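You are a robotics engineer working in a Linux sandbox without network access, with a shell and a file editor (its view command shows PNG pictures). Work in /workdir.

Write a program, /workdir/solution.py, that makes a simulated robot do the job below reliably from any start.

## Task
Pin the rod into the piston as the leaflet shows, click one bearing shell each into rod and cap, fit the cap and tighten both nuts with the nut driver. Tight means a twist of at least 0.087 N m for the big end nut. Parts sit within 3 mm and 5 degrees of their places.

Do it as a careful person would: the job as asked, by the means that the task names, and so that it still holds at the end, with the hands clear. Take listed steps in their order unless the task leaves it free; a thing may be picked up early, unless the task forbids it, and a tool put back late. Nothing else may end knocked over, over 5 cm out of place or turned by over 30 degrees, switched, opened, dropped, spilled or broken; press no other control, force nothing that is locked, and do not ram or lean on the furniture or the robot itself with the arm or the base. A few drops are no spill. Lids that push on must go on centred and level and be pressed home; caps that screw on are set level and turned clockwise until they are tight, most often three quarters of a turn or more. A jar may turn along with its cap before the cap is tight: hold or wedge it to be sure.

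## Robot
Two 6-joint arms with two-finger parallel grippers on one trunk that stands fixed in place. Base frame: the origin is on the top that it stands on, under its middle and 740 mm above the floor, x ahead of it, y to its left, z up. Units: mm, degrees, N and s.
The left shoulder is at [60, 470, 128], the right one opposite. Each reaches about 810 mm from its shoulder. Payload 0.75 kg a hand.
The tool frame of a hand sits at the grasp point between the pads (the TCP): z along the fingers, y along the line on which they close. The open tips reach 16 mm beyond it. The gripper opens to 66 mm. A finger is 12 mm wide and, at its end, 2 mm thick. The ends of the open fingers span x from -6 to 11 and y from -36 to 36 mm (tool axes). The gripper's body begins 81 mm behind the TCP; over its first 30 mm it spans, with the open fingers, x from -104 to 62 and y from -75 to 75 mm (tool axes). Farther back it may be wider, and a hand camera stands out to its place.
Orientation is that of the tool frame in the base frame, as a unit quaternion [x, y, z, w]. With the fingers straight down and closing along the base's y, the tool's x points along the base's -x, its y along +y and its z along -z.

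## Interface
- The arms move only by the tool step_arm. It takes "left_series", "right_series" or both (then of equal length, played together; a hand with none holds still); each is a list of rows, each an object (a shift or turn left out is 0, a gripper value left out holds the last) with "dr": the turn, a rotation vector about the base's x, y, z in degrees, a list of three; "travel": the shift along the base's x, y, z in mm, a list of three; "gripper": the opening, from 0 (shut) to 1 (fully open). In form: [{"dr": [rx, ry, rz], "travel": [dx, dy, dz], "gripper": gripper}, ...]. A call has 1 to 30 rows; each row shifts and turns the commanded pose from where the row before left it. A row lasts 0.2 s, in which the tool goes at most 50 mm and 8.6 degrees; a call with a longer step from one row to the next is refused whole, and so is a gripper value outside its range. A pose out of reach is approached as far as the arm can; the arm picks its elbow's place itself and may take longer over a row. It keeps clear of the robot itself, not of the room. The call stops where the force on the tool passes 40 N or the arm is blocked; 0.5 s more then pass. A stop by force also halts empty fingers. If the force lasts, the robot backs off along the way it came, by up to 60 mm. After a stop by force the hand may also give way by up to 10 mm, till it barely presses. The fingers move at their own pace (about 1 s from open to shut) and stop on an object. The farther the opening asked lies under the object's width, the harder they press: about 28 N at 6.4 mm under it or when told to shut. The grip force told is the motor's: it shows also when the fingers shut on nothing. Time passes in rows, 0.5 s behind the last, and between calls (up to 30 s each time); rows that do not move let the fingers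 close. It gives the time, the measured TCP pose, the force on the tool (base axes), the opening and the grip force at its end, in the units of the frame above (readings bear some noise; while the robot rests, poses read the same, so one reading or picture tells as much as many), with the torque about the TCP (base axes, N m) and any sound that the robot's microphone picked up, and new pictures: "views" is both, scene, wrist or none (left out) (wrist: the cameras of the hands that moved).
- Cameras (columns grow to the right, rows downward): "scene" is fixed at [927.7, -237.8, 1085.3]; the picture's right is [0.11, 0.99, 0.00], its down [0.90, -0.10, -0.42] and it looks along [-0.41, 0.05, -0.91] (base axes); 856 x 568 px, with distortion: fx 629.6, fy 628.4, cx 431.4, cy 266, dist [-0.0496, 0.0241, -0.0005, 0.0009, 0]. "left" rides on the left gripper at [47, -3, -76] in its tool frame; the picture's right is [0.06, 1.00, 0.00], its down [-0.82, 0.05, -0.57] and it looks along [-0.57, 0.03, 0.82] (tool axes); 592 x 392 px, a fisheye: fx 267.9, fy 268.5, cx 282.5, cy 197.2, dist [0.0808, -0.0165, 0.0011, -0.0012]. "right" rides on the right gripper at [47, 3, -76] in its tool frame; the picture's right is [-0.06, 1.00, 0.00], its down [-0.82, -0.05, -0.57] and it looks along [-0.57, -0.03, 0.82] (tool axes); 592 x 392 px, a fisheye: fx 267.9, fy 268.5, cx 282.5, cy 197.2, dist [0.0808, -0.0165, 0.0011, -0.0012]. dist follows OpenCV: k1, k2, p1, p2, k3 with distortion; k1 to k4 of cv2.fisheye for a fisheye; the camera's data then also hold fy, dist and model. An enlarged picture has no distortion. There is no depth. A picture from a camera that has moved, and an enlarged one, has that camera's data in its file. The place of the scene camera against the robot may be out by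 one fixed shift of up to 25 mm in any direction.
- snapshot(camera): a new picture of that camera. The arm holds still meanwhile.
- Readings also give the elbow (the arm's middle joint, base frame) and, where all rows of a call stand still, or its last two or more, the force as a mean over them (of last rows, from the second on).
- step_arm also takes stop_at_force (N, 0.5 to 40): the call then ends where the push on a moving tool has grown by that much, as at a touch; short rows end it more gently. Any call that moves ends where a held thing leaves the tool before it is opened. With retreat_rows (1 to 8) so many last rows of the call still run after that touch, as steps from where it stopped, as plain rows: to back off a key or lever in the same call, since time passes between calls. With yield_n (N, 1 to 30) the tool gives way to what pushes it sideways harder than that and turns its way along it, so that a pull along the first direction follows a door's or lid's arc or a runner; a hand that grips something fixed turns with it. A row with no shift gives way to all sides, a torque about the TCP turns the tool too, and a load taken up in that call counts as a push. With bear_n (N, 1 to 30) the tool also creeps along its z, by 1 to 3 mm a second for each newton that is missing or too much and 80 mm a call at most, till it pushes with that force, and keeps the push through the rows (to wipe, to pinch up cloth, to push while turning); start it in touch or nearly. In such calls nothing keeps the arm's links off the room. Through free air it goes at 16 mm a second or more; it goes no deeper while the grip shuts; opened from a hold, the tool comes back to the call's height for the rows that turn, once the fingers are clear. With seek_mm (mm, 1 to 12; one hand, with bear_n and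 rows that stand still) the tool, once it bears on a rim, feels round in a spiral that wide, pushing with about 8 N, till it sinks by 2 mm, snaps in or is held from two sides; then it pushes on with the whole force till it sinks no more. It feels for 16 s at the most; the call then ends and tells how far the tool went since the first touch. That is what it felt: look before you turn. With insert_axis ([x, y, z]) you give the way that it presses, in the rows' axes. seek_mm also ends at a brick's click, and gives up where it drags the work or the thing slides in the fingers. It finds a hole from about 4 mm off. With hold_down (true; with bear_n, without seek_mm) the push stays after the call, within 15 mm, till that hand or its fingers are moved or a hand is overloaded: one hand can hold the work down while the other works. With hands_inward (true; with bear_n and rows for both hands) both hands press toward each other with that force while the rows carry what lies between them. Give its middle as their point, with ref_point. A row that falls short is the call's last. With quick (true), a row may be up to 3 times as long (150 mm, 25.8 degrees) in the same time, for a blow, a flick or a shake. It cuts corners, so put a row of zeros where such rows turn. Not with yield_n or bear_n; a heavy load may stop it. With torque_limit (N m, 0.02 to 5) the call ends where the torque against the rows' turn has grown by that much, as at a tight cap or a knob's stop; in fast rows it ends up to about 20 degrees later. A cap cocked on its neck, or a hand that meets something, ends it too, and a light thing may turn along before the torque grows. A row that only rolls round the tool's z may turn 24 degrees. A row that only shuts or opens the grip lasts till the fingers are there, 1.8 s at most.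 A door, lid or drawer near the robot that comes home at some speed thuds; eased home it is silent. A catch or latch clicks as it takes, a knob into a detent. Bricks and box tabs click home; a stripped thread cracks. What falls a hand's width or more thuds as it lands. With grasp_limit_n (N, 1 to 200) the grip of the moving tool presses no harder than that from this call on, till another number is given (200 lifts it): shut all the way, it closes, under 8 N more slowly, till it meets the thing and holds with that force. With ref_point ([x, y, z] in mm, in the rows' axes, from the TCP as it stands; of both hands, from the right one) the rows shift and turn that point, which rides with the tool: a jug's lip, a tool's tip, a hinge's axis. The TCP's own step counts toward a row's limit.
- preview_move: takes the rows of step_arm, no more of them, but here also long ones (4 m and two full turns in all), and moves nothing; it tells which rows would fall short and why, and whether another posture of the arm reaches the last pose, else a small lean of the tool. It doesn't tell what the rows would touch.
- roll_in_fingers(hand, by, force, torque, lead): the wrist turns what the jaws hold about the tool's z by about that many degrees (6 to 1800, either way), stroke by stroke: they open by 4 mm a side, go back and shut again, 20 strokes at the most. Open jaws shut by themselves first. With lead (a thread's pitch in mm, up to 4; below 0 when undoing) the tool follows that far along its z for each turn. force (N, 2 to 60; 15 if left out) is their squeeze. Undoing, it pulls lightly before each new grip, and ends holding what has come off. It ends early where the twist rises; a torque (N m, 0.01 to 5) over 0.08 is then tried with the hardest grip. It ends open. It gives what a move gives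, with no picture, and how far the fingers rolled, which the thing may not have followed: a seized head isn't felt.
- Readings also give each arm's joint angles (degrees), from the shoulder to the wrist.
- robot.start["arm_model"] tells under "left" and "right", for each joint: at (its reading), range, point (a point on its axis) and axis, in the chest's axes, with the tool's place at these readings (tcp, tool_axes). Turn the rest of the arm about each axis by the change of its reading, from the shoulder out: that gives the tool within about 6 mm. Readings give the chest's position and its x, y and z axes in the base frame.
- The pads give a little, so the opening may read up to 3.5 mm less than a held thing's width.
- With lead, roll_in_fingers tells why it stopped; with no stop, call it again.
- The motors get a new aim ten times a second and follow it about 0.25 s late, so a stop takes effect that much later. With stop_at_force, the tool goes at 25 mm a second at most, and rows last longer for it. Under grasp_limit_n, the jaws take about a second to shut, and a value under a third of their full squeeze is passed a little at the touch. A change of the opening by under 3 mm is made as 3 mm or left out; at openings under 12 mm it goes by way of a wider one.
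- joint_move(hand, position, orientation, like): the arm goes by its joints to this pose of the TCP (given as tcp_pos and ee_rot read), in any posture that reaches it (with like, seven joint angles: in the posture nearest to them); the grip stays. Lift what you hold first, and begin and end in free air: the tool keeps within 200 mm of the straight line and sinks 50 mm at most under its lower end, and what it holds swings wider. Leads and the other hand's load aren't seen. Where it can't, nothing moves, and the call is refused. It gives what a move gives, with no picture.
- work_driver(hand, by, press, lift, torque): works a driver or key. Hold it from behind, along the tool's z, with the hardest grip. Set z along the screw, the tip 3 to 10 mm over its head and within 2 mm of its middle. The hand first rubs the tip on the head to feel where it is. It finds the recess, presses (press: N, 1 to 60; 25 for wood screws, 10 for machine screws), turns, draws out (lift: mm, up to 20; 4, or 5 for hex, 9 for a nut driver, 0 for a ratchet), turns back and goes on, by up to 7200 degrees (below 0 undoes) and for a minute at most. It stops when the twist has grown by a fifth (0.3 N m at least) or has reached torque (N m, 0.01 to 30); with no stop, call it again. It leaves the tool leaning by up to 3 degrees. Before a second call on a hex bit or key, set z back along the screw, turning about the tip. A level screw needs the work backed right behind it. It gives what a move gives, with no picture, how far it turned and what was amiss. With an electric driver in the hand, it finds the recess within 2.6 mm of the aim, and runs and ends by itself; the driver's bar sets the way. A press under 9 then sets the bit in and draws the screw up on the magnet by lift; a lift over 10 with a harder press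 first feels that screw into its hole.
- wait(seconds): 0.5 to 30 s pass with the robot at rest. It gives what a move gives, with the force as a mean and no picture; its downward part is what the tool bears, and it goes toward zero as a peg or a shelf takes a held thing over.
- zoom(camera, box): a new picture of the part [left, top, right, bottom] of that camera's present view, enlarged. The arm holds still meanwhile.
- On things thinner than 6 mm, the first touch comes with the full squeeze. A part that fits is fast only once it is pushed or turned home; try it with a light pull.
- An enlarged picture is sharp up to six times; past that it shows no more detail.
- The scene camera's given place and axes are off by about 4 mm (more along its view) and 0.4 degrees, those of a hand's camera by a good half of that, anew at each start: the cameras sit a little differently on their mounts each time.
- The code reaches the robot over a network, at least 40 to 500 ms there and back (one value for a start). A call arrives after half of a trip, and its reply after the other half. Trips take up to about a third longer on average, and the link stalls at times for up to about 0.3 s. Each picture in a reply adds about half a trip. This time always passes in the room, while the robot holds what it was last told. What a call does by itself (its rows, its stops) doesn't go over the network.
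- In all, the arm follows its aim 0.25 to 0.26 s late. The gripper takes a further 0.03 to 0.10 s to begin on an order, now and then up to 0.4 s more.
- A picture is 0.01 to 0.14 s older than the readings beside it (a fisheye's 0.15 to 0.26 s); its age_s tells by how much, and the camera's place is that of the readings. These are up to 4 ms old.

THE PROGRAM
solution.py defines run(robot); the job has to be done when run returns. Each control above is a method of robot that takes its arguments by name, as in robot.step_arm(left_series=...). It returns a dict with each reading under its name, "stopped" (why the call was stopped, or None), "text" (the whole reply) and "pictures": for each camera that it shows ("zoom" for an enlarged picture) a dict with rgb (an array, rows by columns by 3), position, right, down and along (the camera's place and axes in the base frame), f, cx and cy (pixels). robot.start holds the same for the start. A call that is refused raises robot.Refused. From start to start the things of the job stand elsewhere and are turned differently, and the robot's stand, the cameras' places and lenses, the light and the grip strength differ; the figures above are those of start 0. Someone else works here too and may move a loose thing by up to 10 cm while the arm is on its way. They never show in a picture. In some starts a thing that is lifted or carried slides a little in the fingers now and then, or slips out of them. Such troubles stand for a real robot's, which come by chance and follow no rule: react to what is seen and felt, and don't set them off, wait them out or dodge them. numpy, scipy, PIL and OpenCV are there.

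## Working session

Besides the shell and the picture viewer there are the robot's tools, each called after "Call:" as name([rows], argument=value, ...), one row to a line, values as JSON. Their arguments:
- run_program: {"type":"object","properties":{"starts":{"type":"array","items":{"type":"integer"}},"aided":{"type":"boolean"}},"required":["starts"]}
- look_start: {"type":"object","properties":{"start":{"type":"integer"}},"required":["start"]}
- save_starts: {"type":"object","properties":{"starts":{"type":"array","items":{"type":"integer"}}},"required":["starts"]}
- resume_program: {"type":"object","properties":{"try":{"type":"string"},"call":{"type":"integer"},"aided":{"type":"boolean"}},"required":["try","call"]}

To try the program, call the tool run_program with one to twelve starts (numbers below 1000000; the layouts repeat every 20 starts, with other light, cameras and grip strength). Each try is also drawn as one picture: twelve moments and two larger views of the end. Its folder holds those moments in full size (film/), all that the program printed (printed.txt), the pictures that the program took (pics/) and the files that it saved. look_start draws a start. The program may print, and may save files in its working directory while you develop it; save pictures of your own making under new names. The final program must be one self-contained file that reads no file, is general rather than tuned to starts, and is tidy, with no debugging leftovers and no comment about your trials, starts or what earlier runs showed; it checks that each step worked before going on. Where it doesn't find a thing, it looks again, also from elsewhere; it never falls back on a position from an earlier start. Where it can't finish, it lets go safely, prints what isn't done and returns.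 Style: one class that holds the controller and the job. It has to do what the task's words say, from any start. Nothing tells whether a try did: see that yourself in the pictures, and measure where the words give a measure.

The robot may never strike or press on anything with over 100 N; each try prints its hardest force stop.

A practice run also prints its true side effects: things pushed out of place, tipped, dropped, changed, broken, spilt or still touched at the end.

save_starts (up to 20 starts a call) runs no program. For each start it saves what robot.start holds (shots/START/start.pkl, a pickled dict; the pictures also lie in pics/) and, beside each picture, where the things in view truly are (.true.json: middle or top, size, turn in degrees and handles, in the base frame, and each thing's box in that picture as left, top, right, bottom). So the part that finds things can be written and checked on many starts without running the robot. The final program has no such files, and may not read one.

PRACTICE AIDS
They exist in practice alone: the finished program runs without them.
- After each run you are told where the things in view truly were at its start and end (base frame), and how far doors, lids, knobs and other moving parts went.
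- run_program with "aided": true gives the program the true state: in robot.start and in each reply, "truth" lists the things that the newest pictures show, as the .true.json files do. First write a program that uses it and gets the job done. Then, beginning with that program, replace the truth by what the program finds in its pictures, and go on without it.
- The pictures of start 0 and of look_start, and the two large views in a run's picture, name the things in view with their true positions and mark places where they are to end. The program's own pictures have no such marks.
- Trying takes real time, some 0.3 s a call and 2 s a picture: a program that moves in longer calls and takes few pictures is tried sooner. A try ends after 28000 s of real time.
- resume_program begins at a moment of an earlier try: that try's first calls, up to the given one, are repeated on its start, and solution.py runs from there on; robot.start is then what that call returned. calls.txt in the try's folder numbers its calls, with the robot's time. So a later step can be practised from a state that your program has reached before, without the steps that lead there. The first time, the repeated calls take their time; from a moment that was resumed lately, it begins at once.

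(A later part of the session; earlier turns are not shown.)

```bash
cd /workdir; cat src/e_job.py
```

```text
# ---------------------------------------------------------------- the job

NUTS = ("nut 1", "nut 2")
PARTS = ("piston", "rod", "pin", "cap", "shell 1", "shell 2", "driver", *NUTS)
HOME_DOUBTS = {"piston": spread((0.3, 0.3, 0.1), (0.1, 0.1, 1)), "rod": spread((0.7, 0.7, 0.2), (0.4, 0.4, 1.5)),
               "pin": spread((1.5, 0.2, 0.2), (0.01, 0.2, 0.2)), "cap": spread((0.8, 0.8, 0.2), (1, 0.3, 1.5)),
               "shell 1": spread((0.8, 0.3, 0.3), (6, 1, 1)), "shell 2": spread((0.8, 0.3, 0.3), (6, 1, 1)),
               "driver": spread((0.5, 0.5, 0.1), (0.7, 0.7, 5))}
ARM_DOUBTS = {"base": spread((15, 15, 3), (0.4, 0.4, 1)), "joints": spread((1, 0.6, 0.6), (3.5, 2.2, 3.5)),
              "rest": spread(0.4, (0.17, 0.17, 0.3)), "camera": spread(2.2, 0.2)}
PARKING = {"left": np.array([-25.0, -20, 90, 0, 100, 0]), "right": np.array([25.0, -20, 90, 0, 100, 0])}
LEAST_MOVES = np.array([0.12, 0.15, 0.25, 0.45, 0.3, 0.45])
MOVE_NOISE = spread(0.45, 0.13)
FRICTION_DOUBT = np.diag([0.01, 0.04, 0.04, 0.04, 0.04, 0.04, 0.03, 0.05, 0.06, 0.04, 0.04, 0.04]) ** 2
FINGERTIPS = np.array([PAD + [0, 8, 0], PAD - [0, 8, 0], PAD - 15 * Z])


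class Unfinished(Exception):
    """A step could not be done."""


def hand_poses(point, tilt, heading, roll=0, depth=5):
    """Poses of the tool whose pads have the point so deep between them, for each tilt from straight down."""
    out = spin(2, heading) @ spin(1, 180 - np.asarray(tilt, float)) @ spin(2, roll) @ pose(depth * Z - PAD)
    out[..., :3, 3] += point
    return out


def grips(width, gap, points, tilts, headings, depth=3, turns=(np.eye(4),), mirror=False, avoid=None, rolls=(0, 180)):
    """Ways to hold a thing, in its own frame: how wide it is there, how far to open and the poses of the tool.

    Those that come near the boxes to avoid cost more.
    """
    poses = np.array([hand_poses(*choice, depth) for choice in itertools.product(points, tilts, headings, rolls)])
    if mirror:
        poses = np.r_[poses, np.diag([1, -1, 1, 1]) @ poses @ np.diag([1, -1, 1, 1])]
    poses = (np.array(turns)[:, None] @ poses).reshape(-1, 4, 4)
    room = np.full(len(poses), 2) if avoid is None else clearance(poses, hand_body(gap), obstacles([(np.eye(4), avoid)]), 2)
    return Record(width=width, gap=gap, depth=depth, poses=poses, costs=short_of(room, 2, 0.6))


def pokes(point, way, tilts, headings):
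    """Ways to press on a point of a thing with the shut fingertips, whose foremost corner then lies there."""
    out = grips(0, 0, [(0, 0, 0)], tilts, headings, -0.7)
    corners = out.poses[:, :3, 0] * 4.9
    out.poses[:, :3, 3] += point - corners * np.sign(corners @ way)[:, None]
    return out


def clash(first, first_poses, second, second_poses):
    """How much each pair of grips on one thing gets in each other's way, also while one hand comes or goes."""
    boxes, cost = obstacles([(np.eye(4), hand_boxes(first.gap))]), 0
    for leaving, coming, want in ((0, 0, 6), (0, 40, 10), (35, 0, 10)):
        relative = np.linalg.inv(backed(first_poses, leaving))[:, None] @ backed(second_poses, coming)
        cost += short_of(clearance(relative, hand_body(second.gap), boxes, want), want, want / 4)
    return cost.reshape(len(first_poses), -1)


def between_pads(held, scale=1.0):
    """The doubt about a thing that the fingers hold at this pose."""
    C = carried(inv(pose(PAD - 4 * Z)) @ held)
    return C @ spread((0.7, 0.2, 0.7), (1.2, 2.5, 0.8)) @ C.T * scale ** 2


def backed(T, distance):
    """The pose of a tool that has backed away along its fingers."""
    return T @ pose(-distance * Z)


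def screwed(angle):
    """The move of a nut that is turned clockwise by so many degrees."""
    return pose(-angle / 360 * PITCH * Z, -angle * Z)


def eased(count):
    """About so many shares of a way, up to 1, that start and end gently."""
    share = np.linspace(0, 1, int(count) + 2)[1:]
    return share - 0.12 * np.sin(2 * np.pi * share)


def short_of(have, want, scale):
    return (np.maximum(want - have, 0) / scale) ** 2


class PistonJob:
    """Drives the two arms and builds the piston and rod."""

    def __init__(self, robot):
        self.robot = robot
        self.lenses = robot.start["pictures"]
        self.models = {"board": board_model(), "leaflet": leaflet_model(), "piston": piston_model(), "rod": rod_model(),
                       "pin": pin_model(), "cap": cap_model(), "shell 1": shell_model(), "shell 2": shell_model(),
                       "driver": driver_model(), "nut 1": nut_model(), "nut 2": nut_model()}
        self.things = {name: Record(pose=pose(place), parent=None, shape=self.models[name].shape)
                       for name, place in {"board": (0, 0, 0), **HOMES}.items()}
        doubts = {**dict.fromkeys((*PARTS, "scene camera"), spread(1, 1)), **HOME_DOUBTS,
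                  **{f"{side} {key}": doubt for side in SIDES for key, doubt in ARM_DOUBTS.items()}}
        self.slots = {name: slice(6 * k, 6 * k + 6) for k, name in enumerate(doubts)}
        self.doubt = block_diag(*doubts.values())
        self.arms = {}
        for side in SIDES:
            posture = read_posture(robot.start, side)
            self.arms[side] = Record(posture=posture, command=tool_pose(side, posture - sag(posture)), base=np.eye(4),
                                     offsets=np.zeros(6), rest=np.zeros(6), bias=np.zeros(6), play=np.zeros(6),
                                     friction_doubt=FRICTION_DOUBT)
            self.things[side] = Record(pose=np.eye(4), parent=None, shape=None)
            self.things[side + " camera"] = Record(pose=CAMERA_MOUNTS[side], parent=side, shape=None)
        self.take_in(robot.start)

    # ------------------------------------------------------------ what is known, and how well

    def take_in(self, reply):
        for side, arm in self.arms.items():
            self.note_posture(side, read_posture(reply, side))
            arm.gap, arm.force = reply[side + "_finger_gap"], np.array(reply[side + "_ft_force"])
            self.things[side].shape = hand_shape(round(arm.gap))
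        self.looked = False
        return reply

    def note_posture(self, side, posture):
        """What the arm's model leaves unexplained is forgotten as the arm moves on."""
        arm, slot = self.arms[side], self.slots[side + " rest"]
        kept = np.exp(-norm((posture - arm.posture) * LEVERS) / 200)
        self.doubt[slot] *= kept
        self.doubt[:, slot] *= kept
        self.doubt[slot, slot] += (1 - kept ** 2) * ARM_DOUBTS["rest"]
        arm.posture, arm.rest = posture, arm.rest * kept
        kept = kept ** 0.25
        arm.bias, arm.play = arm.bias * kept, arm.play * kept
        arm.friction_doubt = kept ** 2 * arm.friction_doubt + (1 - kept ** 2) * FRICTION_DOUBT
        self.things[side].pose = self.true_pose(side, posture)

    def true_pose(self, side, posture):
        arm = self.arms[side]
        return arm.base @ tool_pose(side, posture + arm.offsets) @ pose(*arm.rest.reshape(2, 3))

    def posture(self, side, T):
        """The readings at which the tool truly has this pose."""
        arm = self.arms[side]
        return posture_for(side, inv(arm.base) @ T @ inv(pose(*arm.rest.reshape(2, 3)))) - arm.offsets

    def where(self, name):
        return world_pose(self.things, name)

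    def holder(self, name):
        """The hand that carries a thing, or None."""
        return next((side for side in SIDES if side in lineage(self.things, name)), None)

    def root(self, name):
        """The part that a thing is built onto, or the thing itself."""
        return [link for link in lineage(self.things, name) if link not in SIDES][-1]

    def twist_rows(self, name):
        """How the twist of a thing or a tool depends on all that is in doubt."""
        rows = np.zeros((6, len(self.doubt)))
        if name in SIDES:
            posture = self.arms[name].posture + self.arms[name].offsets
            rows[:, self.slots[name + " base"]] = carried(tool_pose(name, posture))
            rows[:, self.slots[name + " joints"]] = jacobian(name, posture)
            name += " rest"
        rows[:, self.slots[name]] = np.eye(6)
        return rows

    def learn(self, result):
        """Takes in what a fit found out about its free things."""
        rows = np.concatenate([self.twist_rows(name) for name in result.poses])
        prior = rows @ self.doubt @ rows.T
        gain = np.linalg.solve(prior, rows @ self.doubt).T
        self.doubt = self.doubt - gain @ (prior - result.covariance) @ gain.T
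        self.doubt = (self.doubt + self.doubt.T) / 2
        step = {name: (gain @ result.twists)[slot] for name, slot in self.slots.items()}
        for name in set(step) & set(self.things):
            self.things[name].pose = self.things[name].pose @ pose(*step[name].reshape(2, 3))
        for side, arm in self.arms.items():
            arm.base = arm.base @ pose(*step[side + " base"].reshape(2, 3))
            arm.offsets, arm.rest = arm.offsets + step[side + " joints"], arm.rest + step[side + " rest"]
            self.things[side].pose = self.true_pose(side, arm.posture)

    def put(self, name, T, doubt, parent=None):
        """Notes that a thing has this pose on its parent, or in the world."""
        self.things[name] = Record(pose=T, parent=parent, shape=self.models[name].shape if name in self.models else None)
        slot = self.slots[name]
        self.doubt[slot], self.doubt[:, slot] = 0, 0
        self.doubt[slot, slot] = doubt

    def unsettle(self, name, doubt):
        """Notes that a thing may have shifted."""
        self.doubt[self.slots[name], self.slots[name]] += doubt

    # ------------------------------------------------------------ looking

    def survey(self):
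        """Finds the board and the leaflet with the scene camera."""
        picture = straightened(self.robot.snapshot(camera="scene")["pictures"]["scene"])
        camera, views = camera_pose(picture), [Record(picture=picture, carrier="scene camera", mount=np.eye(4))]
        things = {name: thing for name, thing in self.things.items() if name in self.models}
        found = []
        for board, _ in search_plane(picture, camera, things["board"].shape, np.eye(4), np.arange(280, 700, 10),
                                     np.arange(-240, 241, 10), np.arange(-75, 76, 3), 3, 4):
            things["scene camera"] = Record(pose=inv(board) @ camera, parent=None, shape=None)
            C = carried(things["scene camera"].pose)
            found.append(fit(views, things, ["scene camera"], C @ spread(12, (0.4, 0.4, 2)) @ C.T + spread(1, 0.3), set(things)))
        best = max(found, key=lambda result: result.score)
        self.put("scene camera", best.poses["scene camera"], 4 * best.covariance)
        things["scene camera"] = self.things["scene camera"]
        board = camera @ inv(things["scene camera"].pose)
        for side, arm in self.arms.items():
            arm.base = inv(pose(board[:3, 3] * [1, 1, 0], turn_of(board) * Z))
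            self.things[side].pose = self.true_pose(side, arm.posture)
        found, C, shape = [], carried(LEAFLET_LEAN), self.models["leaflet"].shape
        for T, _ in search_plane(picture, things["scene camera"].pose, shape, LEAFLET_LEAN, np.arange(-460, -200, 8),
                                 np.arange(-260, 261, 8), np.arange(-30, 31, 2), 2, 6):
            things["leaflet"] = Record(pose=T, parent=None, shape=shape)
            found.append(fit(views, things, ["leaflet"], C @ spread((6, 6, 0.5), (0.1, 0.1, 1.5)) @ C.T, {"leaflet"}))
        self.things["leaflet"] = Record(pose=max(found, key=lambda result: result.score).poses["leaflet"],
                                        parent=None, shape=shape)
        self.spot_nuts(views[0])

    def spot_nuts(self, view):
        """Notes roughly where the nuts lie that are not known yet."""
        spots = [(score, place - [0, 0, 5]) for ground in (BOARD_TOP, 0)
                 for score, place in brass_spots(view.picture, self.where(view.carrier), ground + 5)
                 if score > 0.3 and (box_distance(place[:2] @ np.eye(2, 3) + 20 * X, np.array([150, 340, 1])) < 1) == (ground > 0)]
        for _, place in sorted(spots, key=lambda spot: -spot[0]):
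            missing = [name for name in NUTS if name not in self.things]
            if missing and all(norm((self.where(name)[:3, 3] - place)[:2]) > 30 for name in NUTS if name not in missing):
                self.put(missing[0], pose(place), spread((3, 3, 0.1), (0.1, 0.1, 15)))

    def find_mount(self, side, picture):
        """Learns from the hand's own fingers where its camera sits."""
        camera = side + " camera"
        things = {side: Record(pose=np.eye(4), parent=None, shape=finger_lines(self.arms[side].gap)),
                  camera: self.things[camera]}
        slot = self.slots[camera]
        result = fit([Record(picture=picture, carrier=camera, mount=np.eye(4))], things, [camera],
                     self.doubt[slot, slot], {side}, tries=100)
        if result.match[side][0] > 0.7:
            self.learn(result)
            self.unsettle(camera, spread(0.12, 0.02))

    def view(self, camera, points=None):
        """A new picture of a camera, enlarged on these points of the world."""
        lens = self.lenses[camera]
        if points is None:
            picture = self.robot.snapshot(camera=camera)["pictures"][camera]
        else:
            size = np.array(lens["rgb"].shape[1::-1])
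            pixels = project(lens, apply(inv(self.where(camera + " camera")), points)).clip(0, size)
            half = np.maximum(np.ptp(pixels, axis=0).max() / 2 + 6, size / 12 if camera == "scene" else 55)
            half = np.minimum(half, size / 2 if camera == "scene" else 170)
            middle = ((pixels.min(0) + pixels.max(0)) / 2).clip(half, size - half)
            box = np.r_[middle - half, middle + half].round().astype(int).tolist()
            picture = self.robot.zoom(camera=camera, box=box)["pictures"]["zoom"]
        return Record(picture=picture, carrier=camera + " camera", mount=np.eye(4))

    def corners(self, name):
        return apply(self.where(name), box_points(self.models[name].boxes, 999))

    def match(self, views, names, marks, seeds):
        """Fits the named things, and the cameras to the marks; the share tells how well the worst of them shows."""
        seen = [*names, *(view.carrier for view in views)]
        free = list(dict.fromkeys(link for name in seen for link in lineage(self.things, name)))
        rows = np.concatenate([self.twist_rows(name) for name in free])
        prior, best = rows @ self.doubt @ rows.T, None
        for seed in range(seeds):
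            result = fit(views, self.things, free, prior, {*names, *marks}, seed)
            best = result if best is None or result.score > best.score else best
            met = np.array([best.match.get(name, (0, 0)) for name in names or marks])
            best.share = met[:, 0].min() if names else met[:, 1].sum() / max(sum(met[:, 1] / met[:, 0].clip(0.01)), 1)
< truncated lines 272-301 >
...nd_in_hand(self, name):
        """Looks for a thing that has slid or turned between the pads."""
        side, held = self.things[name].parent, self.things[name].pose
        view = self.view(side, apply(self.things[side].pose, box_points(np.array([(-45, 45, -35, 35, -15, 45)]), 99)))
        plane, slides = pose(PAD - 4 * Z, (90, 0, 0)), np.arange(-20, 21, 1.0)
        found = search_plane(view.picture, inv(plane) @ self.things[side + " camera"].pose, self.models[name].shape,
                             inv(plane) @ held, slides, slides, np.arange(-60, 61, 3), 2, 12,
                             [(self.things[side].shape, inv(plane))])
        return self.rediscover([view], name, [held] + [plane @ T for T, _ in found], lambda T: between_pads(T, 2), side)

    def look(self, cameras, names, points=None, **options):
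        """Takes enlarged pictures of the named things and learns where they are; tells whether they were there."""
        if self.looked:
            self.take_in(self.robot.wait(seconds=0.5))
        self.looked = True
        points = np.concatenate([self.corners(name) for name in names]) if points is None else points
        views = [self.view(camera, points) for camera in cameras]
        astray = self.recognise(views, names, **options)
        for name in set(map(self.root, astray)):
            if self.things[name].parent in SIDES:
                self.find_in_hand(name)
            else:
                self.unsettle(name, spread(1.2, 1.5))
        return not (astray and self.recognise(views, names, **options))

    # ------------------------------------------------------------ moving

    def play(self, side, commands, gaps=(), **options):
        """Sends commanded postures as rows, some with a new gap; returns the last reply, early if a call was stopped."""
        arm, rows, gaps = self.arms[side], [], dict(gaps)
        for k, T in enumerate(tool_pose(side, np.array(commands))):
            travel, turn = T[:3, 3] - arm.command[:3, 3], turn_of(T @ inv(arm.command))
            count = int(max(norm(travel) / 48, norm(turn) / 8.3) / (3 if options.get("quick") else 1)) + 1
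            travel, turn = np.round(travel / count, 1), np.round(turn / count, 2)
            still = norm(travel) < 0.15 and norm(turn) < 0.025
            rows += [{} if still else {"travel": travel.tolist(), "dr": turn.tolist()} for _ in range(count)]
            if gaps.get(k) is not None:
                rows[-count]["gripper"] = float(np.clip(gaps[k] / 66, 0, 1))
            if not still:
                arm.command = pose(arm.command[:3, 3] + count * travel, turn_of(pose(turn=count * turn) @ arm.command))
        for part in np.array_split(rows, -(-len(rows) // 30)):
            reply = self.take_in(self.robot.step_arm(**{side + "_series": list(part)}, **options))
            if reply["stopped"]:
                arm.command = tool_pose(side, arm.posture)
                break
        return reply

    def holding(self, side, posture):
        """The command that just holds the arm and its load in a posture."""
        command = posture - sag(posture) + self.arms[side].bias
        for name, (weight, height) in LOADS.items():
            if self.holder(name) == side:
                middle = apply(inv(self.things[side].pose) @ self.where(name), height * Z)
                command += give(side, posture, weight * tool_pose(side, posture)[2, :3], middle)
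        return command

    def commands(self, side, way):
        """The commands that bring the joints to these postures in turn, in spite of their sag and friction."""
        arm = self.arms[side]
        moves = np.diff(np.r_[[arm.posture], way], axis=0)
        rest = np.array([self.holding(side, posture) for posture in way])
        return rest + np.sign(moves) * (slack(way, moves) + arm.play)

    def adapt(self, side, aim, moves):
        """Learns about sag and friction from how near a move through free air came to its aim."""
        arm, back = self.arms[side], np.linalg.inv(jacobian(side, aim))
        noise = back @ MOVE_NOISE @ back.T + np.diag(np.where(np.abs(moves) > 0.5 * LEAST_MOVES, 0.02, 0.15) ** 2)
        rows = np.c_[np.eye(6), np.diag(np.sign(moves))]
        gain = np.linalg.solve(rows @ arm.friction_doubt @ rows.T + noise, rows @ arm.friction_doubt).T
        step = gain @ (aim - arm.posture).clip(-1, 1)
        arm.bias, arm.play = arm.bias + step[:6], arm.play + step[6:]
        arm.friction_doubt = arm.friction_doubt - gain @ rows @ arm.friction_doubt + 0.03 * FRICTION_DOUBT

    def follow(self, side, corners, step, **options):
        """Goes through these postures at about step mm a row, easing in and out."""
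        corners = np.array([self.arms[side].posture, *corners])
        lengths = np.r_[0, np.cumsum(np.linalg.norm(np.diff(corners, axis=0) * LEVERS, axis=1))]
        share = eased(lengths[-1] / step * 1.3)
        way = np.array([np.interp(share * lengths[-1], lengths, joint) for joint in corners.T]).T
        return self.play(side, self.commands(side, way), **options)

    def command(self, side, posture):
        """Gives the joints a new command close to the last; this is more exact than rows are."""
        arm, T = self.arms[side], tool_pose(side, posture)
        if joint_room(posture) > 0:
            try:
                like = np.insert(posture * JOINT_SIGNS[side], 2, 0).tolist()
                reply = self.take_in(self.robot.joint_move(hand=side, position=T[:3, 3].tolist(), like=like,
                                                           orientation=Rotation.from_matrix(T[:3, :3]).as_quat().tolist()))
                arm.command = tool_pose(side, arm.posture) if reply["stopped"] else T
                return reply
            except self.robot.Refused:
                pass
        return self.play(side, np.linspace(posture_for(side, arm.command), posture, 3)[1:], yield_n=30)

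    def move(self, side, goal, push=None):
        """A short, straight move of the tool to a pose, through free air or with a push (N) on what it meets."""
        aim = self.posture(side, goal)
        moves = aim - self.arms[side].posture
        lead = 0 if push is None else give(side, aim, push @ goal[:3, :3])
        reply = self.command(side, self.commands(side, aim[None])[0] + lead)
        if push is None and not reply["stopped"]:
            self.adapt(side, aim, moves)
        return reply

    def glide(self, side, goal, step=12, push=None):
        """Goes straight to a pose in short moves, which keep closer to the line than a long one does."""
        start = self.things[side].pose
        twist = twist_of(inv(start) @ goal).reshape(2, 3)
        count = int(norm(twist[0]) / step) + 1
        for k in range(count):
            self.move(side, start @ pose(*twist * (k + 1) / count), push)

    def shove(self, side, goal, way, force, most, step=2.5):
        """Pushes on along a way to a pose, harder while that sticks; returns how far the tool stayed behind."""
        def behind():
            return (goal - self.things[side].pose)[:3, 3] @ way

        while behind() > 0.8 and force <= most:
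            rest = max(behind() - step, 0)
            self.move(side, pose(-rest * way) @ goal, force * way)
            force = max(force + np.clip(0.7 * (behind() - rest), -1, 2), 0)
        return behind()

    def widest_arc(self, sides, centre, tools, gap, without):
        """The longest clockwise stroke round the z of a centre: the hand, its first pose on the centre and the angle."""
        turns, arcs = spin(2, np.arange(0, -360, -5)), []
        for side, T in itertools.product(sides, tools):
            poses = centre @ turns @ T
            cost, postures = self.strain(side, poses, gap, without), self.posture(side, poses)
            good = (cost < 3.5) & (np.abs(postures - np.roll(postures, 1, 0)).max(1) < 25)
            for k in np.nonzero(good)[0]:
                count = int(np.cumprod(np.roll(good, -k)[:25]).sum())
                arcs.append((count - np.roll(cost, -k)[:count].mean(), side, turns[k] @ T, 5.0 * (count - 1)))
        if not arcs:
            raise Unfinished("no hand has room to turn there")
        return max(arcs, key=lambda arc: arc[0])[1:]

    def orbit(self, side, centre, T, angle, step):
        """The postures in which the tool swings clockwise round a stud, from its pose T on that, following the thread."""
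        turns = eased(abs(angle) / step) * angle
        return self.posture(side, np.array([centre @ screwed(turn) @ T for turn in turns]))

    def stroke(self, side, centre, T, angle, shut, wide):
        """Shuts the fingers, swings them round a stud, opens them and swings back."""
        way = self.orbit(side, centre, T, angle, 17)
        way = np.r_[way, way[-2::-1], [self.posture(side, centre @ T)]]
        out, back = np.split(self.commands(side, way), 2)
        rows = [posture_for(side, self.arms[side].command), *out, out[-1], out[-1], *back]
        return self.play(side, rows, {0: shut, len(out) + 2: wide}, quick=True)

    def bear(self, side, push=0 * Z, point=PAD):
        """Lets the arm rest where it is, or push from there with a point of the tool."""
        arm = self.arms[side]
        lead = give(side, arm.posture, push @ self.things[side].pose[:3, :3], point)
        return self.command(side, self.holding(side, arm.posture) + lead)

    def miss(self, side, goal, points):
        """How far these points of the tool are, in the world, from where they are at the goal."""
        return apply(self.things[side].pose, points) - apply(goal, points)

    def settle(self, side, goal, way, tolerance=0.5, points=FINGERTIPS, tries=5):
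        """Comes to a pose along a way, again and again till the points lie close to their places across that way."""
        arm, way = self.arms[side], unit(way)
        for attempt in range(tries):
            aim = self.posture(side, goal)
            moves = aim - self.posture(side, pose(-3 * way) @ goal)
            moves = np.where(moves < 0, -1, 1) * np.maximum(np.abs(moves), LEAST_MOVES)
            if attempt or (goal - self.things[side].pose)[:3, 3] @ way < 5:
                self.move(side, self.true_pose(side, aim - moves))
            self.move(side, goal)
            miss = self.miss(side, goal, points)
            miss = np.linalg.norm(miss - 0.6 * np.outer(miss @ way, way), axis=1).max()
            if miss < tolerance * (1 + 0.12 * attempt):
                break
        return miss

    def fingers(self, side, gap, force=200):
        """Opens or shuts the fingers; returns their gap."""
        self.take_in(self.robot.step_arm(**{side + "_series": [{"gripper": float(np.clip(gap / 66, 0, 1))}]},
                                         grasp_limit_n=force))
        return self.arms[side].gap

    # ------------------------------------------------------------ keeping clear

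    def surroundings(self, side, without=()):
        """The boxes that this arm has to keep out of."""
        other, base = OTHER[side], self.arms[side].base
        placed = [(self.where(name), self.models[name].boxes) for name in self.things if name in self.models
                  and self.holder(name) != side and not set(without) & set(lineage(self.things, name))]
        placed += [(base, ROOM_BOXES), (base @ pose(SHOULDERS[other]), FOOT_BOXES)]
        if "ground" not in without:
            placed.append((np.eye(4), GROUND_BOXES))
        if other not in without:
            placed += self.arm_boxes(other, self.arms[other].posture)
        return obstacles(placed)

    def arm_boxes(self, side, posture):
        arm = self.arms[side]
        placed = [(arm.base @ T, boxes) for T, boxes in zip(links(side, posture + arm.offsets), ARM_BOXES)]
        return placed + [(self.true_pose(side, posture), hand_boxes(arm.gap))]

    def travel(self, side, goal, gap=None, margin=20, **options):
        """Goes to a pose or a posture through free air."""
        arm, boxes = self.arms[side], self.surroundings(side)
        bodies = [(np.eye(4), hand_body(round(width))) for width in {arm.gap, arm.gap if gap is None else gap}]
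        bodies += [(inv(self.things[side].pose) @ self.where(name), bundled(box_points(self.models[name].boxes, 9), 0.0))
                   for name in PARTS if name in self.things and self.holder(name) == side]

        def room(postures):
            tools = self.true_pose(side, postures)
            return np.min([arm_clearance(side, postures + arm.offsets, arm.base, boxes, margin + 1)]
                          + [clearance(tools @ T, body, boxes, margin + 1) for T, body in bodies], 0)

        goal = goal if goal.ndim == 1 else self.posture(side, goal)
        path = room(goal[None])[0] > 0.5 and joint_room(goal) > 0 and (
            plan_path(arm.posture, goal, room, margin) or plan_path(arm.posture, goal, room, margin / 3))
        if not path:
            raise Unfinished(f"there is no free way for the {side} arm")
        if self.follow(side, path[1:], 45, gaps={0: gap}, **options)["stopped"]:
            raise Unfinished(f"the {side} arm met something on its way")

    def park(self, side):
        if norm(self.arms[side].posture - PARKING[side]) > 5:
            self.travel(side, PARKING[side], margin=30)

    def strain(self, side, poses, gap, without=(), want=3, limit=60):
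        """How awkward each pose of the tool is: near the end of a joint's range, or near something."""
        arm, boxes = self.arms[side], self.surroundings(side, (OTHER[side], *without))
        postures = self.posture(side, poses)
        room = joint_room(postures)
        cost = short_of(room, 30, 30) + short_of(room, 9, 5) + short_of(room, 1, 0.15) + short_of(poses[:, 2, 0], 0, 1)
        near = cost < limit
        if near.any():
            cost[near] += short_of(clearance(poses[near], hand_body(gap), boxes, want), want, want / 3.75)
            near = cost < limit
        if near.any():
            cost[near] += short_of(arm_clearance(side, postures[near] + arm.offsets, arm.base, boxes, 18), 18, 6)
        return cost

    def calibrate(self, side):
        """Learns how the arm's readings are off, from a few views of the board."""
        arm, dice = self.arms[side], np.random.default_rng(1)
        for distance, swing, roll in ((230, 0, 0), (200, 35, 30), (170, -35, -30), (150, 0, 0)):
            spot = np.array([-20, 60 if side == "left" else -60, 70])
            out = spot - apply(arm.base, SHOULDERS[side])
            heading = np.degrees(np.arctan2(out[1], out[0])) + swing + dice.normal(0, 12, 200)
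            poses = hand_poses(spot, dice.uniform(15, 60, 200), heading, roll) @ pose((distance / 3, 0, -distance))
            cost = self.strain(side, poses, 66) + short_of(clearance(poses, hand_body(66), self.surroundings(side), 45), 45, 8)
            self.travel(side, poses[cost.argmin()], margin=35)
            view = self.view(side)
            self.recognise([view], (), ("board", *HOMES))
            self.spot_nuts(view)
```

```bash
cd /workdir; sed -n 268,303p src/e_job.py; cat src/f_steps.py
```

```text
            result = fit(views, self.things, free, prior, {*names, *marks}, seed)
            best = result if best is None or result.score > best.score else best
            met = np.array([best.match.get(name, (0, 0)) for name in names or marks])
            best.share = met[:, 0].min() if names else met[:, 1].sum() / max(sum(met[:, 1] / met[:, 0].clip(0.01)), 1)
            if best.share > 0.75:
                break
        return best

    def recognise(self, views, names, marks=("board",), least=0.6):
        """Learns from the views if the named things all show as they should; returns those that do not."""
        for name in set(map(self.root, names)):
            self.unsettle(name, spread(0.06, 0.06))
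        result = self.match(views, names, marks, 6)
        if result.share > least:
            self.learn(result)
        return [name for name in names if result.match.get(name, (0, 0))[0] <= least]

    def rediscover(self, views, name, poses, doubt, parent=None, least=0.66):
        """Tries these poses for a thing, and takes the best if it shows as it should."""
        before, known, found = self.things.get(name), self.doubt.copy(), []
        for T in poses:
            self.put(name, T, doubt(T), parent)
            found.append((self.match(views, [name], ("board",), 1), T))
        found = [(result, T) for result, T in found if result.share > least]
        if found:
            result, T = max(found, key=lambda pair: pair[0].share * np.sqrt(pair[0].match[name][1]))
            self.put(name, T, doubt(T), parent)
            self.learn(result)
            self.unsettle(name, doubt(T) / 4)
        else:
            self.things[name], self.doubt = before, known
        return bool(found)

    def find_in_hand(self, name):
        """Looks for a thing that has slid or turned between the pads."""
        side, held = self.things[name].parent, self.things[name].pose

    # ------------------------------------------------------------ taking and handing on

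    def grip_costs(self, side, name, grip, places, way):
        """How awkward each grip is with the thing at each of the places, and shifted along its way from there."""
        poses = (np.array(places)[:, None] @ grip.poses).reshape(-1, 4, 4)
        cost = np.tile(grip.costs, len(places))
        for T, gap, want, weight in ((poses, grip.gap, 3, 1), (backed(poses, 40), grip.gap, 7, 0.6),
                                     *((pose(shift) @ poses, grip.width, 5, 0.6) for shift in way)):
            near = cost < 60
            cost[near] += weight * self.strain(side, T[near], round(gap), [name], want)
            cost[~near] += 20
        return cost.reshape(len(places), -1)

    def grasp(self, side, name, grip, T, force=200):
        """Comes up to a thing, looks at it and shuts the fingers on it; T is the tool's pose in the thing's frame."""
        self.travel(side, backed(self.where(name) @ T, 40), gap=grip.gap)
        if not self.look([side], [name]):
            raise Unfinished(f"the {name} is not where it was")
        self.move(side, backed(self.where(name) @ T, 16))
        self.look([side], [name])
        goal = self.where(name) @ T
        if grip.gap - grip.width < 10:
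            self.settle(side, backed(goal, 11), goal[:3, 2], 0.8)
            self.move(side, backed(goal, 6))
        self.settle(side, goal, goal[:3, 2], 0.8)
        if abs(self.fingers(side, 0, force) - grip.width + 1.5) > 2.8:
            raise Unfinished(f"the fingers missed the {name}")
        pads = pose(PAD - grip.depth * Z)
        slip = twist_of(inv(goal @ pads) @ self.things[side].pose @ pads) * [1, 0, 1, 0.5, 1, 0]
        held = inv(T @ pads @ pose(*slip.reshape(2, 3)) @ inv(pads))
        self.put(name, held, between_pads(held), side)
        self.arms[side].grip = grip
        self.reweigh(side, name)

    def reweigh(self, side, name):
        """Notes that the arm will sag differently now that it has taken or left a thing."""
        arm = self.arms[side]
        arm.friction_doubt = arm.friction_doubt + FRICTION_DOUBT

    def loosened(self, name):
        """Notes that a held thing may have shifted between the pads."""
        self.unsettle(name, between_pads(self.things[name].pose))

    def let_go(self, side, name, doubt=None, place=None):
        """Opens the fingers and backs away from a thing, which stays where it is or settles at a place."""
        if self.holder(name) == side:
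            self.put(name, self.where(name) if place is None else place, doubt)
        self.bear(side)
        self.fingers(side, self.arms[side].grip.gap)
        self.reweigh(side, name)
        self.move(side, backed(self.things[side].pose, 35))

    def tool_for(self, name, T):
        """The pose of the tool that brings a held thing to this pose."""
        return T @ inv(self.where(name)) @ self.things[self.holder(name)].pose

    def hand_over(self, name, first, grip, costs, lean):
        """Passes a thing to the other hand, in the air; the thing leans by no more than about so many degrees."""
        giver, dice = self.holder(name), np.random.default_rng(0)
        taker, held = OTHER[giver], inv(self.things[name].pose)
        costs = costs + clash(first, held[None], grip, grip.poses)[0]
        choices = []
        for k in np.argsort(costs)[:6]:
            places = (spin(2, dice.uniform(0, 360, 2000)) @ spin(1, dice.uniform(0, lean, 2000))
                      @ spin(2, dice.uniform(0, 360, 2000)))
            places[:, :3, 3] = dice.uniform((330, -120, 260), (520, 120, 430), (2000, 3))
            places = self.arms[giver].base @ places
            ends = [(giver, places @ held), (taker, places @ grip.poses[k]), (taker, backed(places @ grip.poses[k], 40))]
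            postures = np.array([self.posture(side, T) for side, T in ends])
            cost = short_of(joint_room(postures), 25, 10).sum(0)
            cost += np.linalg.norm((postures[0] - self.arms[giver].posture) * LEVERS, axis=1) / 700
            good = np.argsort(cost)[:40]
            cost = costs[k] + cost[good] + sum(self.strain(side, T[good], 66, [name]) for side, T in ends)
            choices += [(c + self.crowding(taker, *postures[:, n]), k, places[n]) for c, n in sorted(zip(cost, good))[:10]]
        _, k, place = min(choices, key=lambda choice: choice[0])
        self.travel(giver, place @ held, margin=25)
        self.bear(giver)
        self.grasp(taker, name, grip, grip.poses[k])
        self.let_go(giver, name)
        self.park(giver)
        return k

    def crowding(self, side, others, *postures):
        """How near an arm in these postures comes to the other arm in its posture, the two hands apart."""
        arm, boxes = self.arms[side], self.arm_boxes(OTHER[side], others)
        room = np.minimum(arm_clearance(side, np.array(postures) + arm.offsets, arm.base, obstacles(boxes), 40),
                          clearance(self.true_pose(side, np.array(postures)), hand_body(66), obstacles(boxes[:2]), 40))
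        return short_of(room, 40, 10).sum()

    def stand_and_retake(self, name, first, taker, grip, costs, upright):
        """Stands a held thing on the board and takes it again, by a grip that costs little."""
        side, dice, held = self.holder(name), np.random.default_rng(0), inv(self.things[name].pose)
        spots = spin(2, dice.uniform(0, 360, 3000)) @ upright
        spots[:, :3, 3] += dice.uniform((-128, -298, BOARD_TOP), (88, 298, BOARD_TOP), (3000, 3))
        body = bundled(box_points(self.models[name].boxes, 9), 0.0)
        cost = short_of(clearance(spots, body, self.surroundings(side, (OTHER[side], "ground")), 25), 25, 3)
        spots, cost = spots[cost < 12], cost[cost < 12]
        cost += self.grip_costs(side, name, Record(**dict(vars(first), poses=held[None], costs=[0.0])), spots, [25 * Z])[:, 0]
        good, few = np.argsort(cost)[:200], np.argsort(costs)[:6]
        some = Record(**dict(vars(grip), poses=grip.poses[few], costs=costs[few]))
        cost = cost[good, None] + self.grip_costs(taker, name, some, spots[good], [25 * Z])
        if cost.min() > 60:
            raise Unfinished(f"there is no place to stand the {name}")
        i, k = np.unravel_index(cost.argmin(), cost.shape)
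        spot = spots[good[i]]
        self.travel(side, self.tool_for(name, pose(25 * Z) @ spot))
        self.look([side], [name])
        for height in (7, -1):
            self.advance(name, pose(height * Z) @ spot, -Z)
        self.let_go(side, name, spread((1, 1, 0.3), (0.3, 0.3, 2)), self.standing(name, upright))
        self.park(OTHER[taker])
        self.grasp(taker, name, grip, grip.poses[few[k]])
        self.lift(name, [25 * Z])
        return few[k]

    def standing(self, name, upright):
        """The pose of a thing that has come to stand on the board about where it is."""
        T = self.where(name) @ inv(upright)
        return pose((*T[:2, 3], BOARD_TOP), np.degrees(np.arctan2(T[1, 0], T[0, 0])) * Z) @ upright

    def lift(self, name, way):
        """Lifts a thing that the fingers have just taken by these shifts, and sees how they hold it."""
        side = self.holder(name)
        start = self.things[side].pose
        self.move(side, pose(5 * unit(way[0])) @ start, 0 * Z)
        for shift in way:
            self.glide(side, pose(shift) @ start, 14)
        self.loosened(name)
        self.look([side], [name])

    def choose(self, name, kinds, lift, places, before, relays, upright):
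        """The easiest way to get a thing to one of the places: which hand takes it how, and what placing it costs.

        The shifts of lift lead it off its place, those of before off the new one. With a relay grip it is passed to
        the other hand or, if it can stand upright, put down and taken anew.
        """
        choices = []

        @functools.cache
        def taking(side, k):
            return self.grip_costs(side, name, (*kinds, *relays)[k], [self.where(name)], lift)[0]

        for (k, grip), side in itertools.product(enumerate(kinds), SIDES):
            placing = self.grip_costs(side, name, grip, places, before)
            options = [("direct", side, grip, taking(side, k) + placing.min(0))]
            for n, relay in enumerate(relays, len(kinds)):
                if upright is None:
                    cost = taking(OTHER[side], n)
                    i, j = np.argsort(cost)[:24], np.argsort(placing.min(0))[:24]
                    passing = np.full(len(cost), np.inf)
                    passing[i] = (placing.min(0)[j] + clash(relay, relay.poses[i], grip, grip.poses[j])).min(1)
                    options.append(("pass", OTHER[side], relay, cost + passing + 5))
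                else:
                    options += [("stand", taker, relay, taking(taker, n) + placing.min() + (8 if taker == side else 12))
                                for taker in SIDES]
            choices += [Record(way=way, taker=taker, first=first, number=cost.argmin(), cost=cost.min(), side=side,
                               last=grip, placing=placing) for way, taker, first, cost in options]
        self.choices = choices
        return min(choices, key=lambda choice: choice.cost)

    def fetch(self, name, kinds, lift, places, before, relays=(), lean=10, upright=None):
        """Gets a thing into a hand that can bring it to one of the places; returns the hand and the place's number."""
        plan = self.choose(name, kinds, lift, places, before, relays, upright)
        if plan.cost > 60:
            raise Unfinished(f"no hand can bring the {name} to its place")
        k = plan.number
        self.park(OTHER[plan.taker])
        self.grasp(plan.taker, name, plan.first, plan.first.poses[k])
        self.lift(name, lift)
        if plan.way == "stand":
            k = self.stand_and_retake(name, plan.first, plan.side, plan.last, plan.placing.min(0), upright)
        elif plan.way == "pass":
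            k = self.hand_over(name, plan.first, plan.last, plan.placing.min(0), lean)
            self.look([plan.side], [name])
        return plan.side, plan.placing[:, k].argmin()

    def bring(self, name, T, way, points, tolerance=0.5):
        """Settles a held thing at a pose, so that these points of it lie true across the way."""
        return self.settle(self.holder(name), self.tool_for(name, T), way, tolerance, apply(self.things[name].pose, points))

    def advance(self, name, T, way, force=0):
        """Moves a held thing straight on to a pose; returns how far it stayed behind along the way."""
        self.move(self.holder(name), self.tool_for(name, T), force * way)
        return (T - self.where(name))[:3, 3] @ way

    def feed(self, name, places, way, forces):
        """Moves a held thing on through these poses, pushing harder where it sticks; tells whether it came through."""
        forces = list(forces)
        for T in places:
            while self.advance(name, T, way, forces[0]) > 1.9:
                del forces[0]
                if not forces:
                    return False
        return True

    def point_at(self, name, point, tilts):
        """Brings the shut fingertips of the handier arm over a point of a thing; returns the arm and its pose on the thing."""
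        tips = pokes(apply(self.where(name), point), -Z, tilts, range(0, 360, 15))
        costs = {side: sum(self.strain(side, pose(height * Z) @ tips.poses, 0, want=want) for height, want in ((4, 4), (25, 12)))
                 + 2 * (norm(self.arms[side].posture - PARKING[side]) < 5) for side in SIDES}
        side = min(SIDES, key=lambda side: costs[side].min())
        T = tips.poses[costs[side].argmin()]
        self.park(OTHER[side])
        self.travel(side, pose(25 * Z) @ T, gap=0)
        return side, inv(self.where(name)) @ T
```

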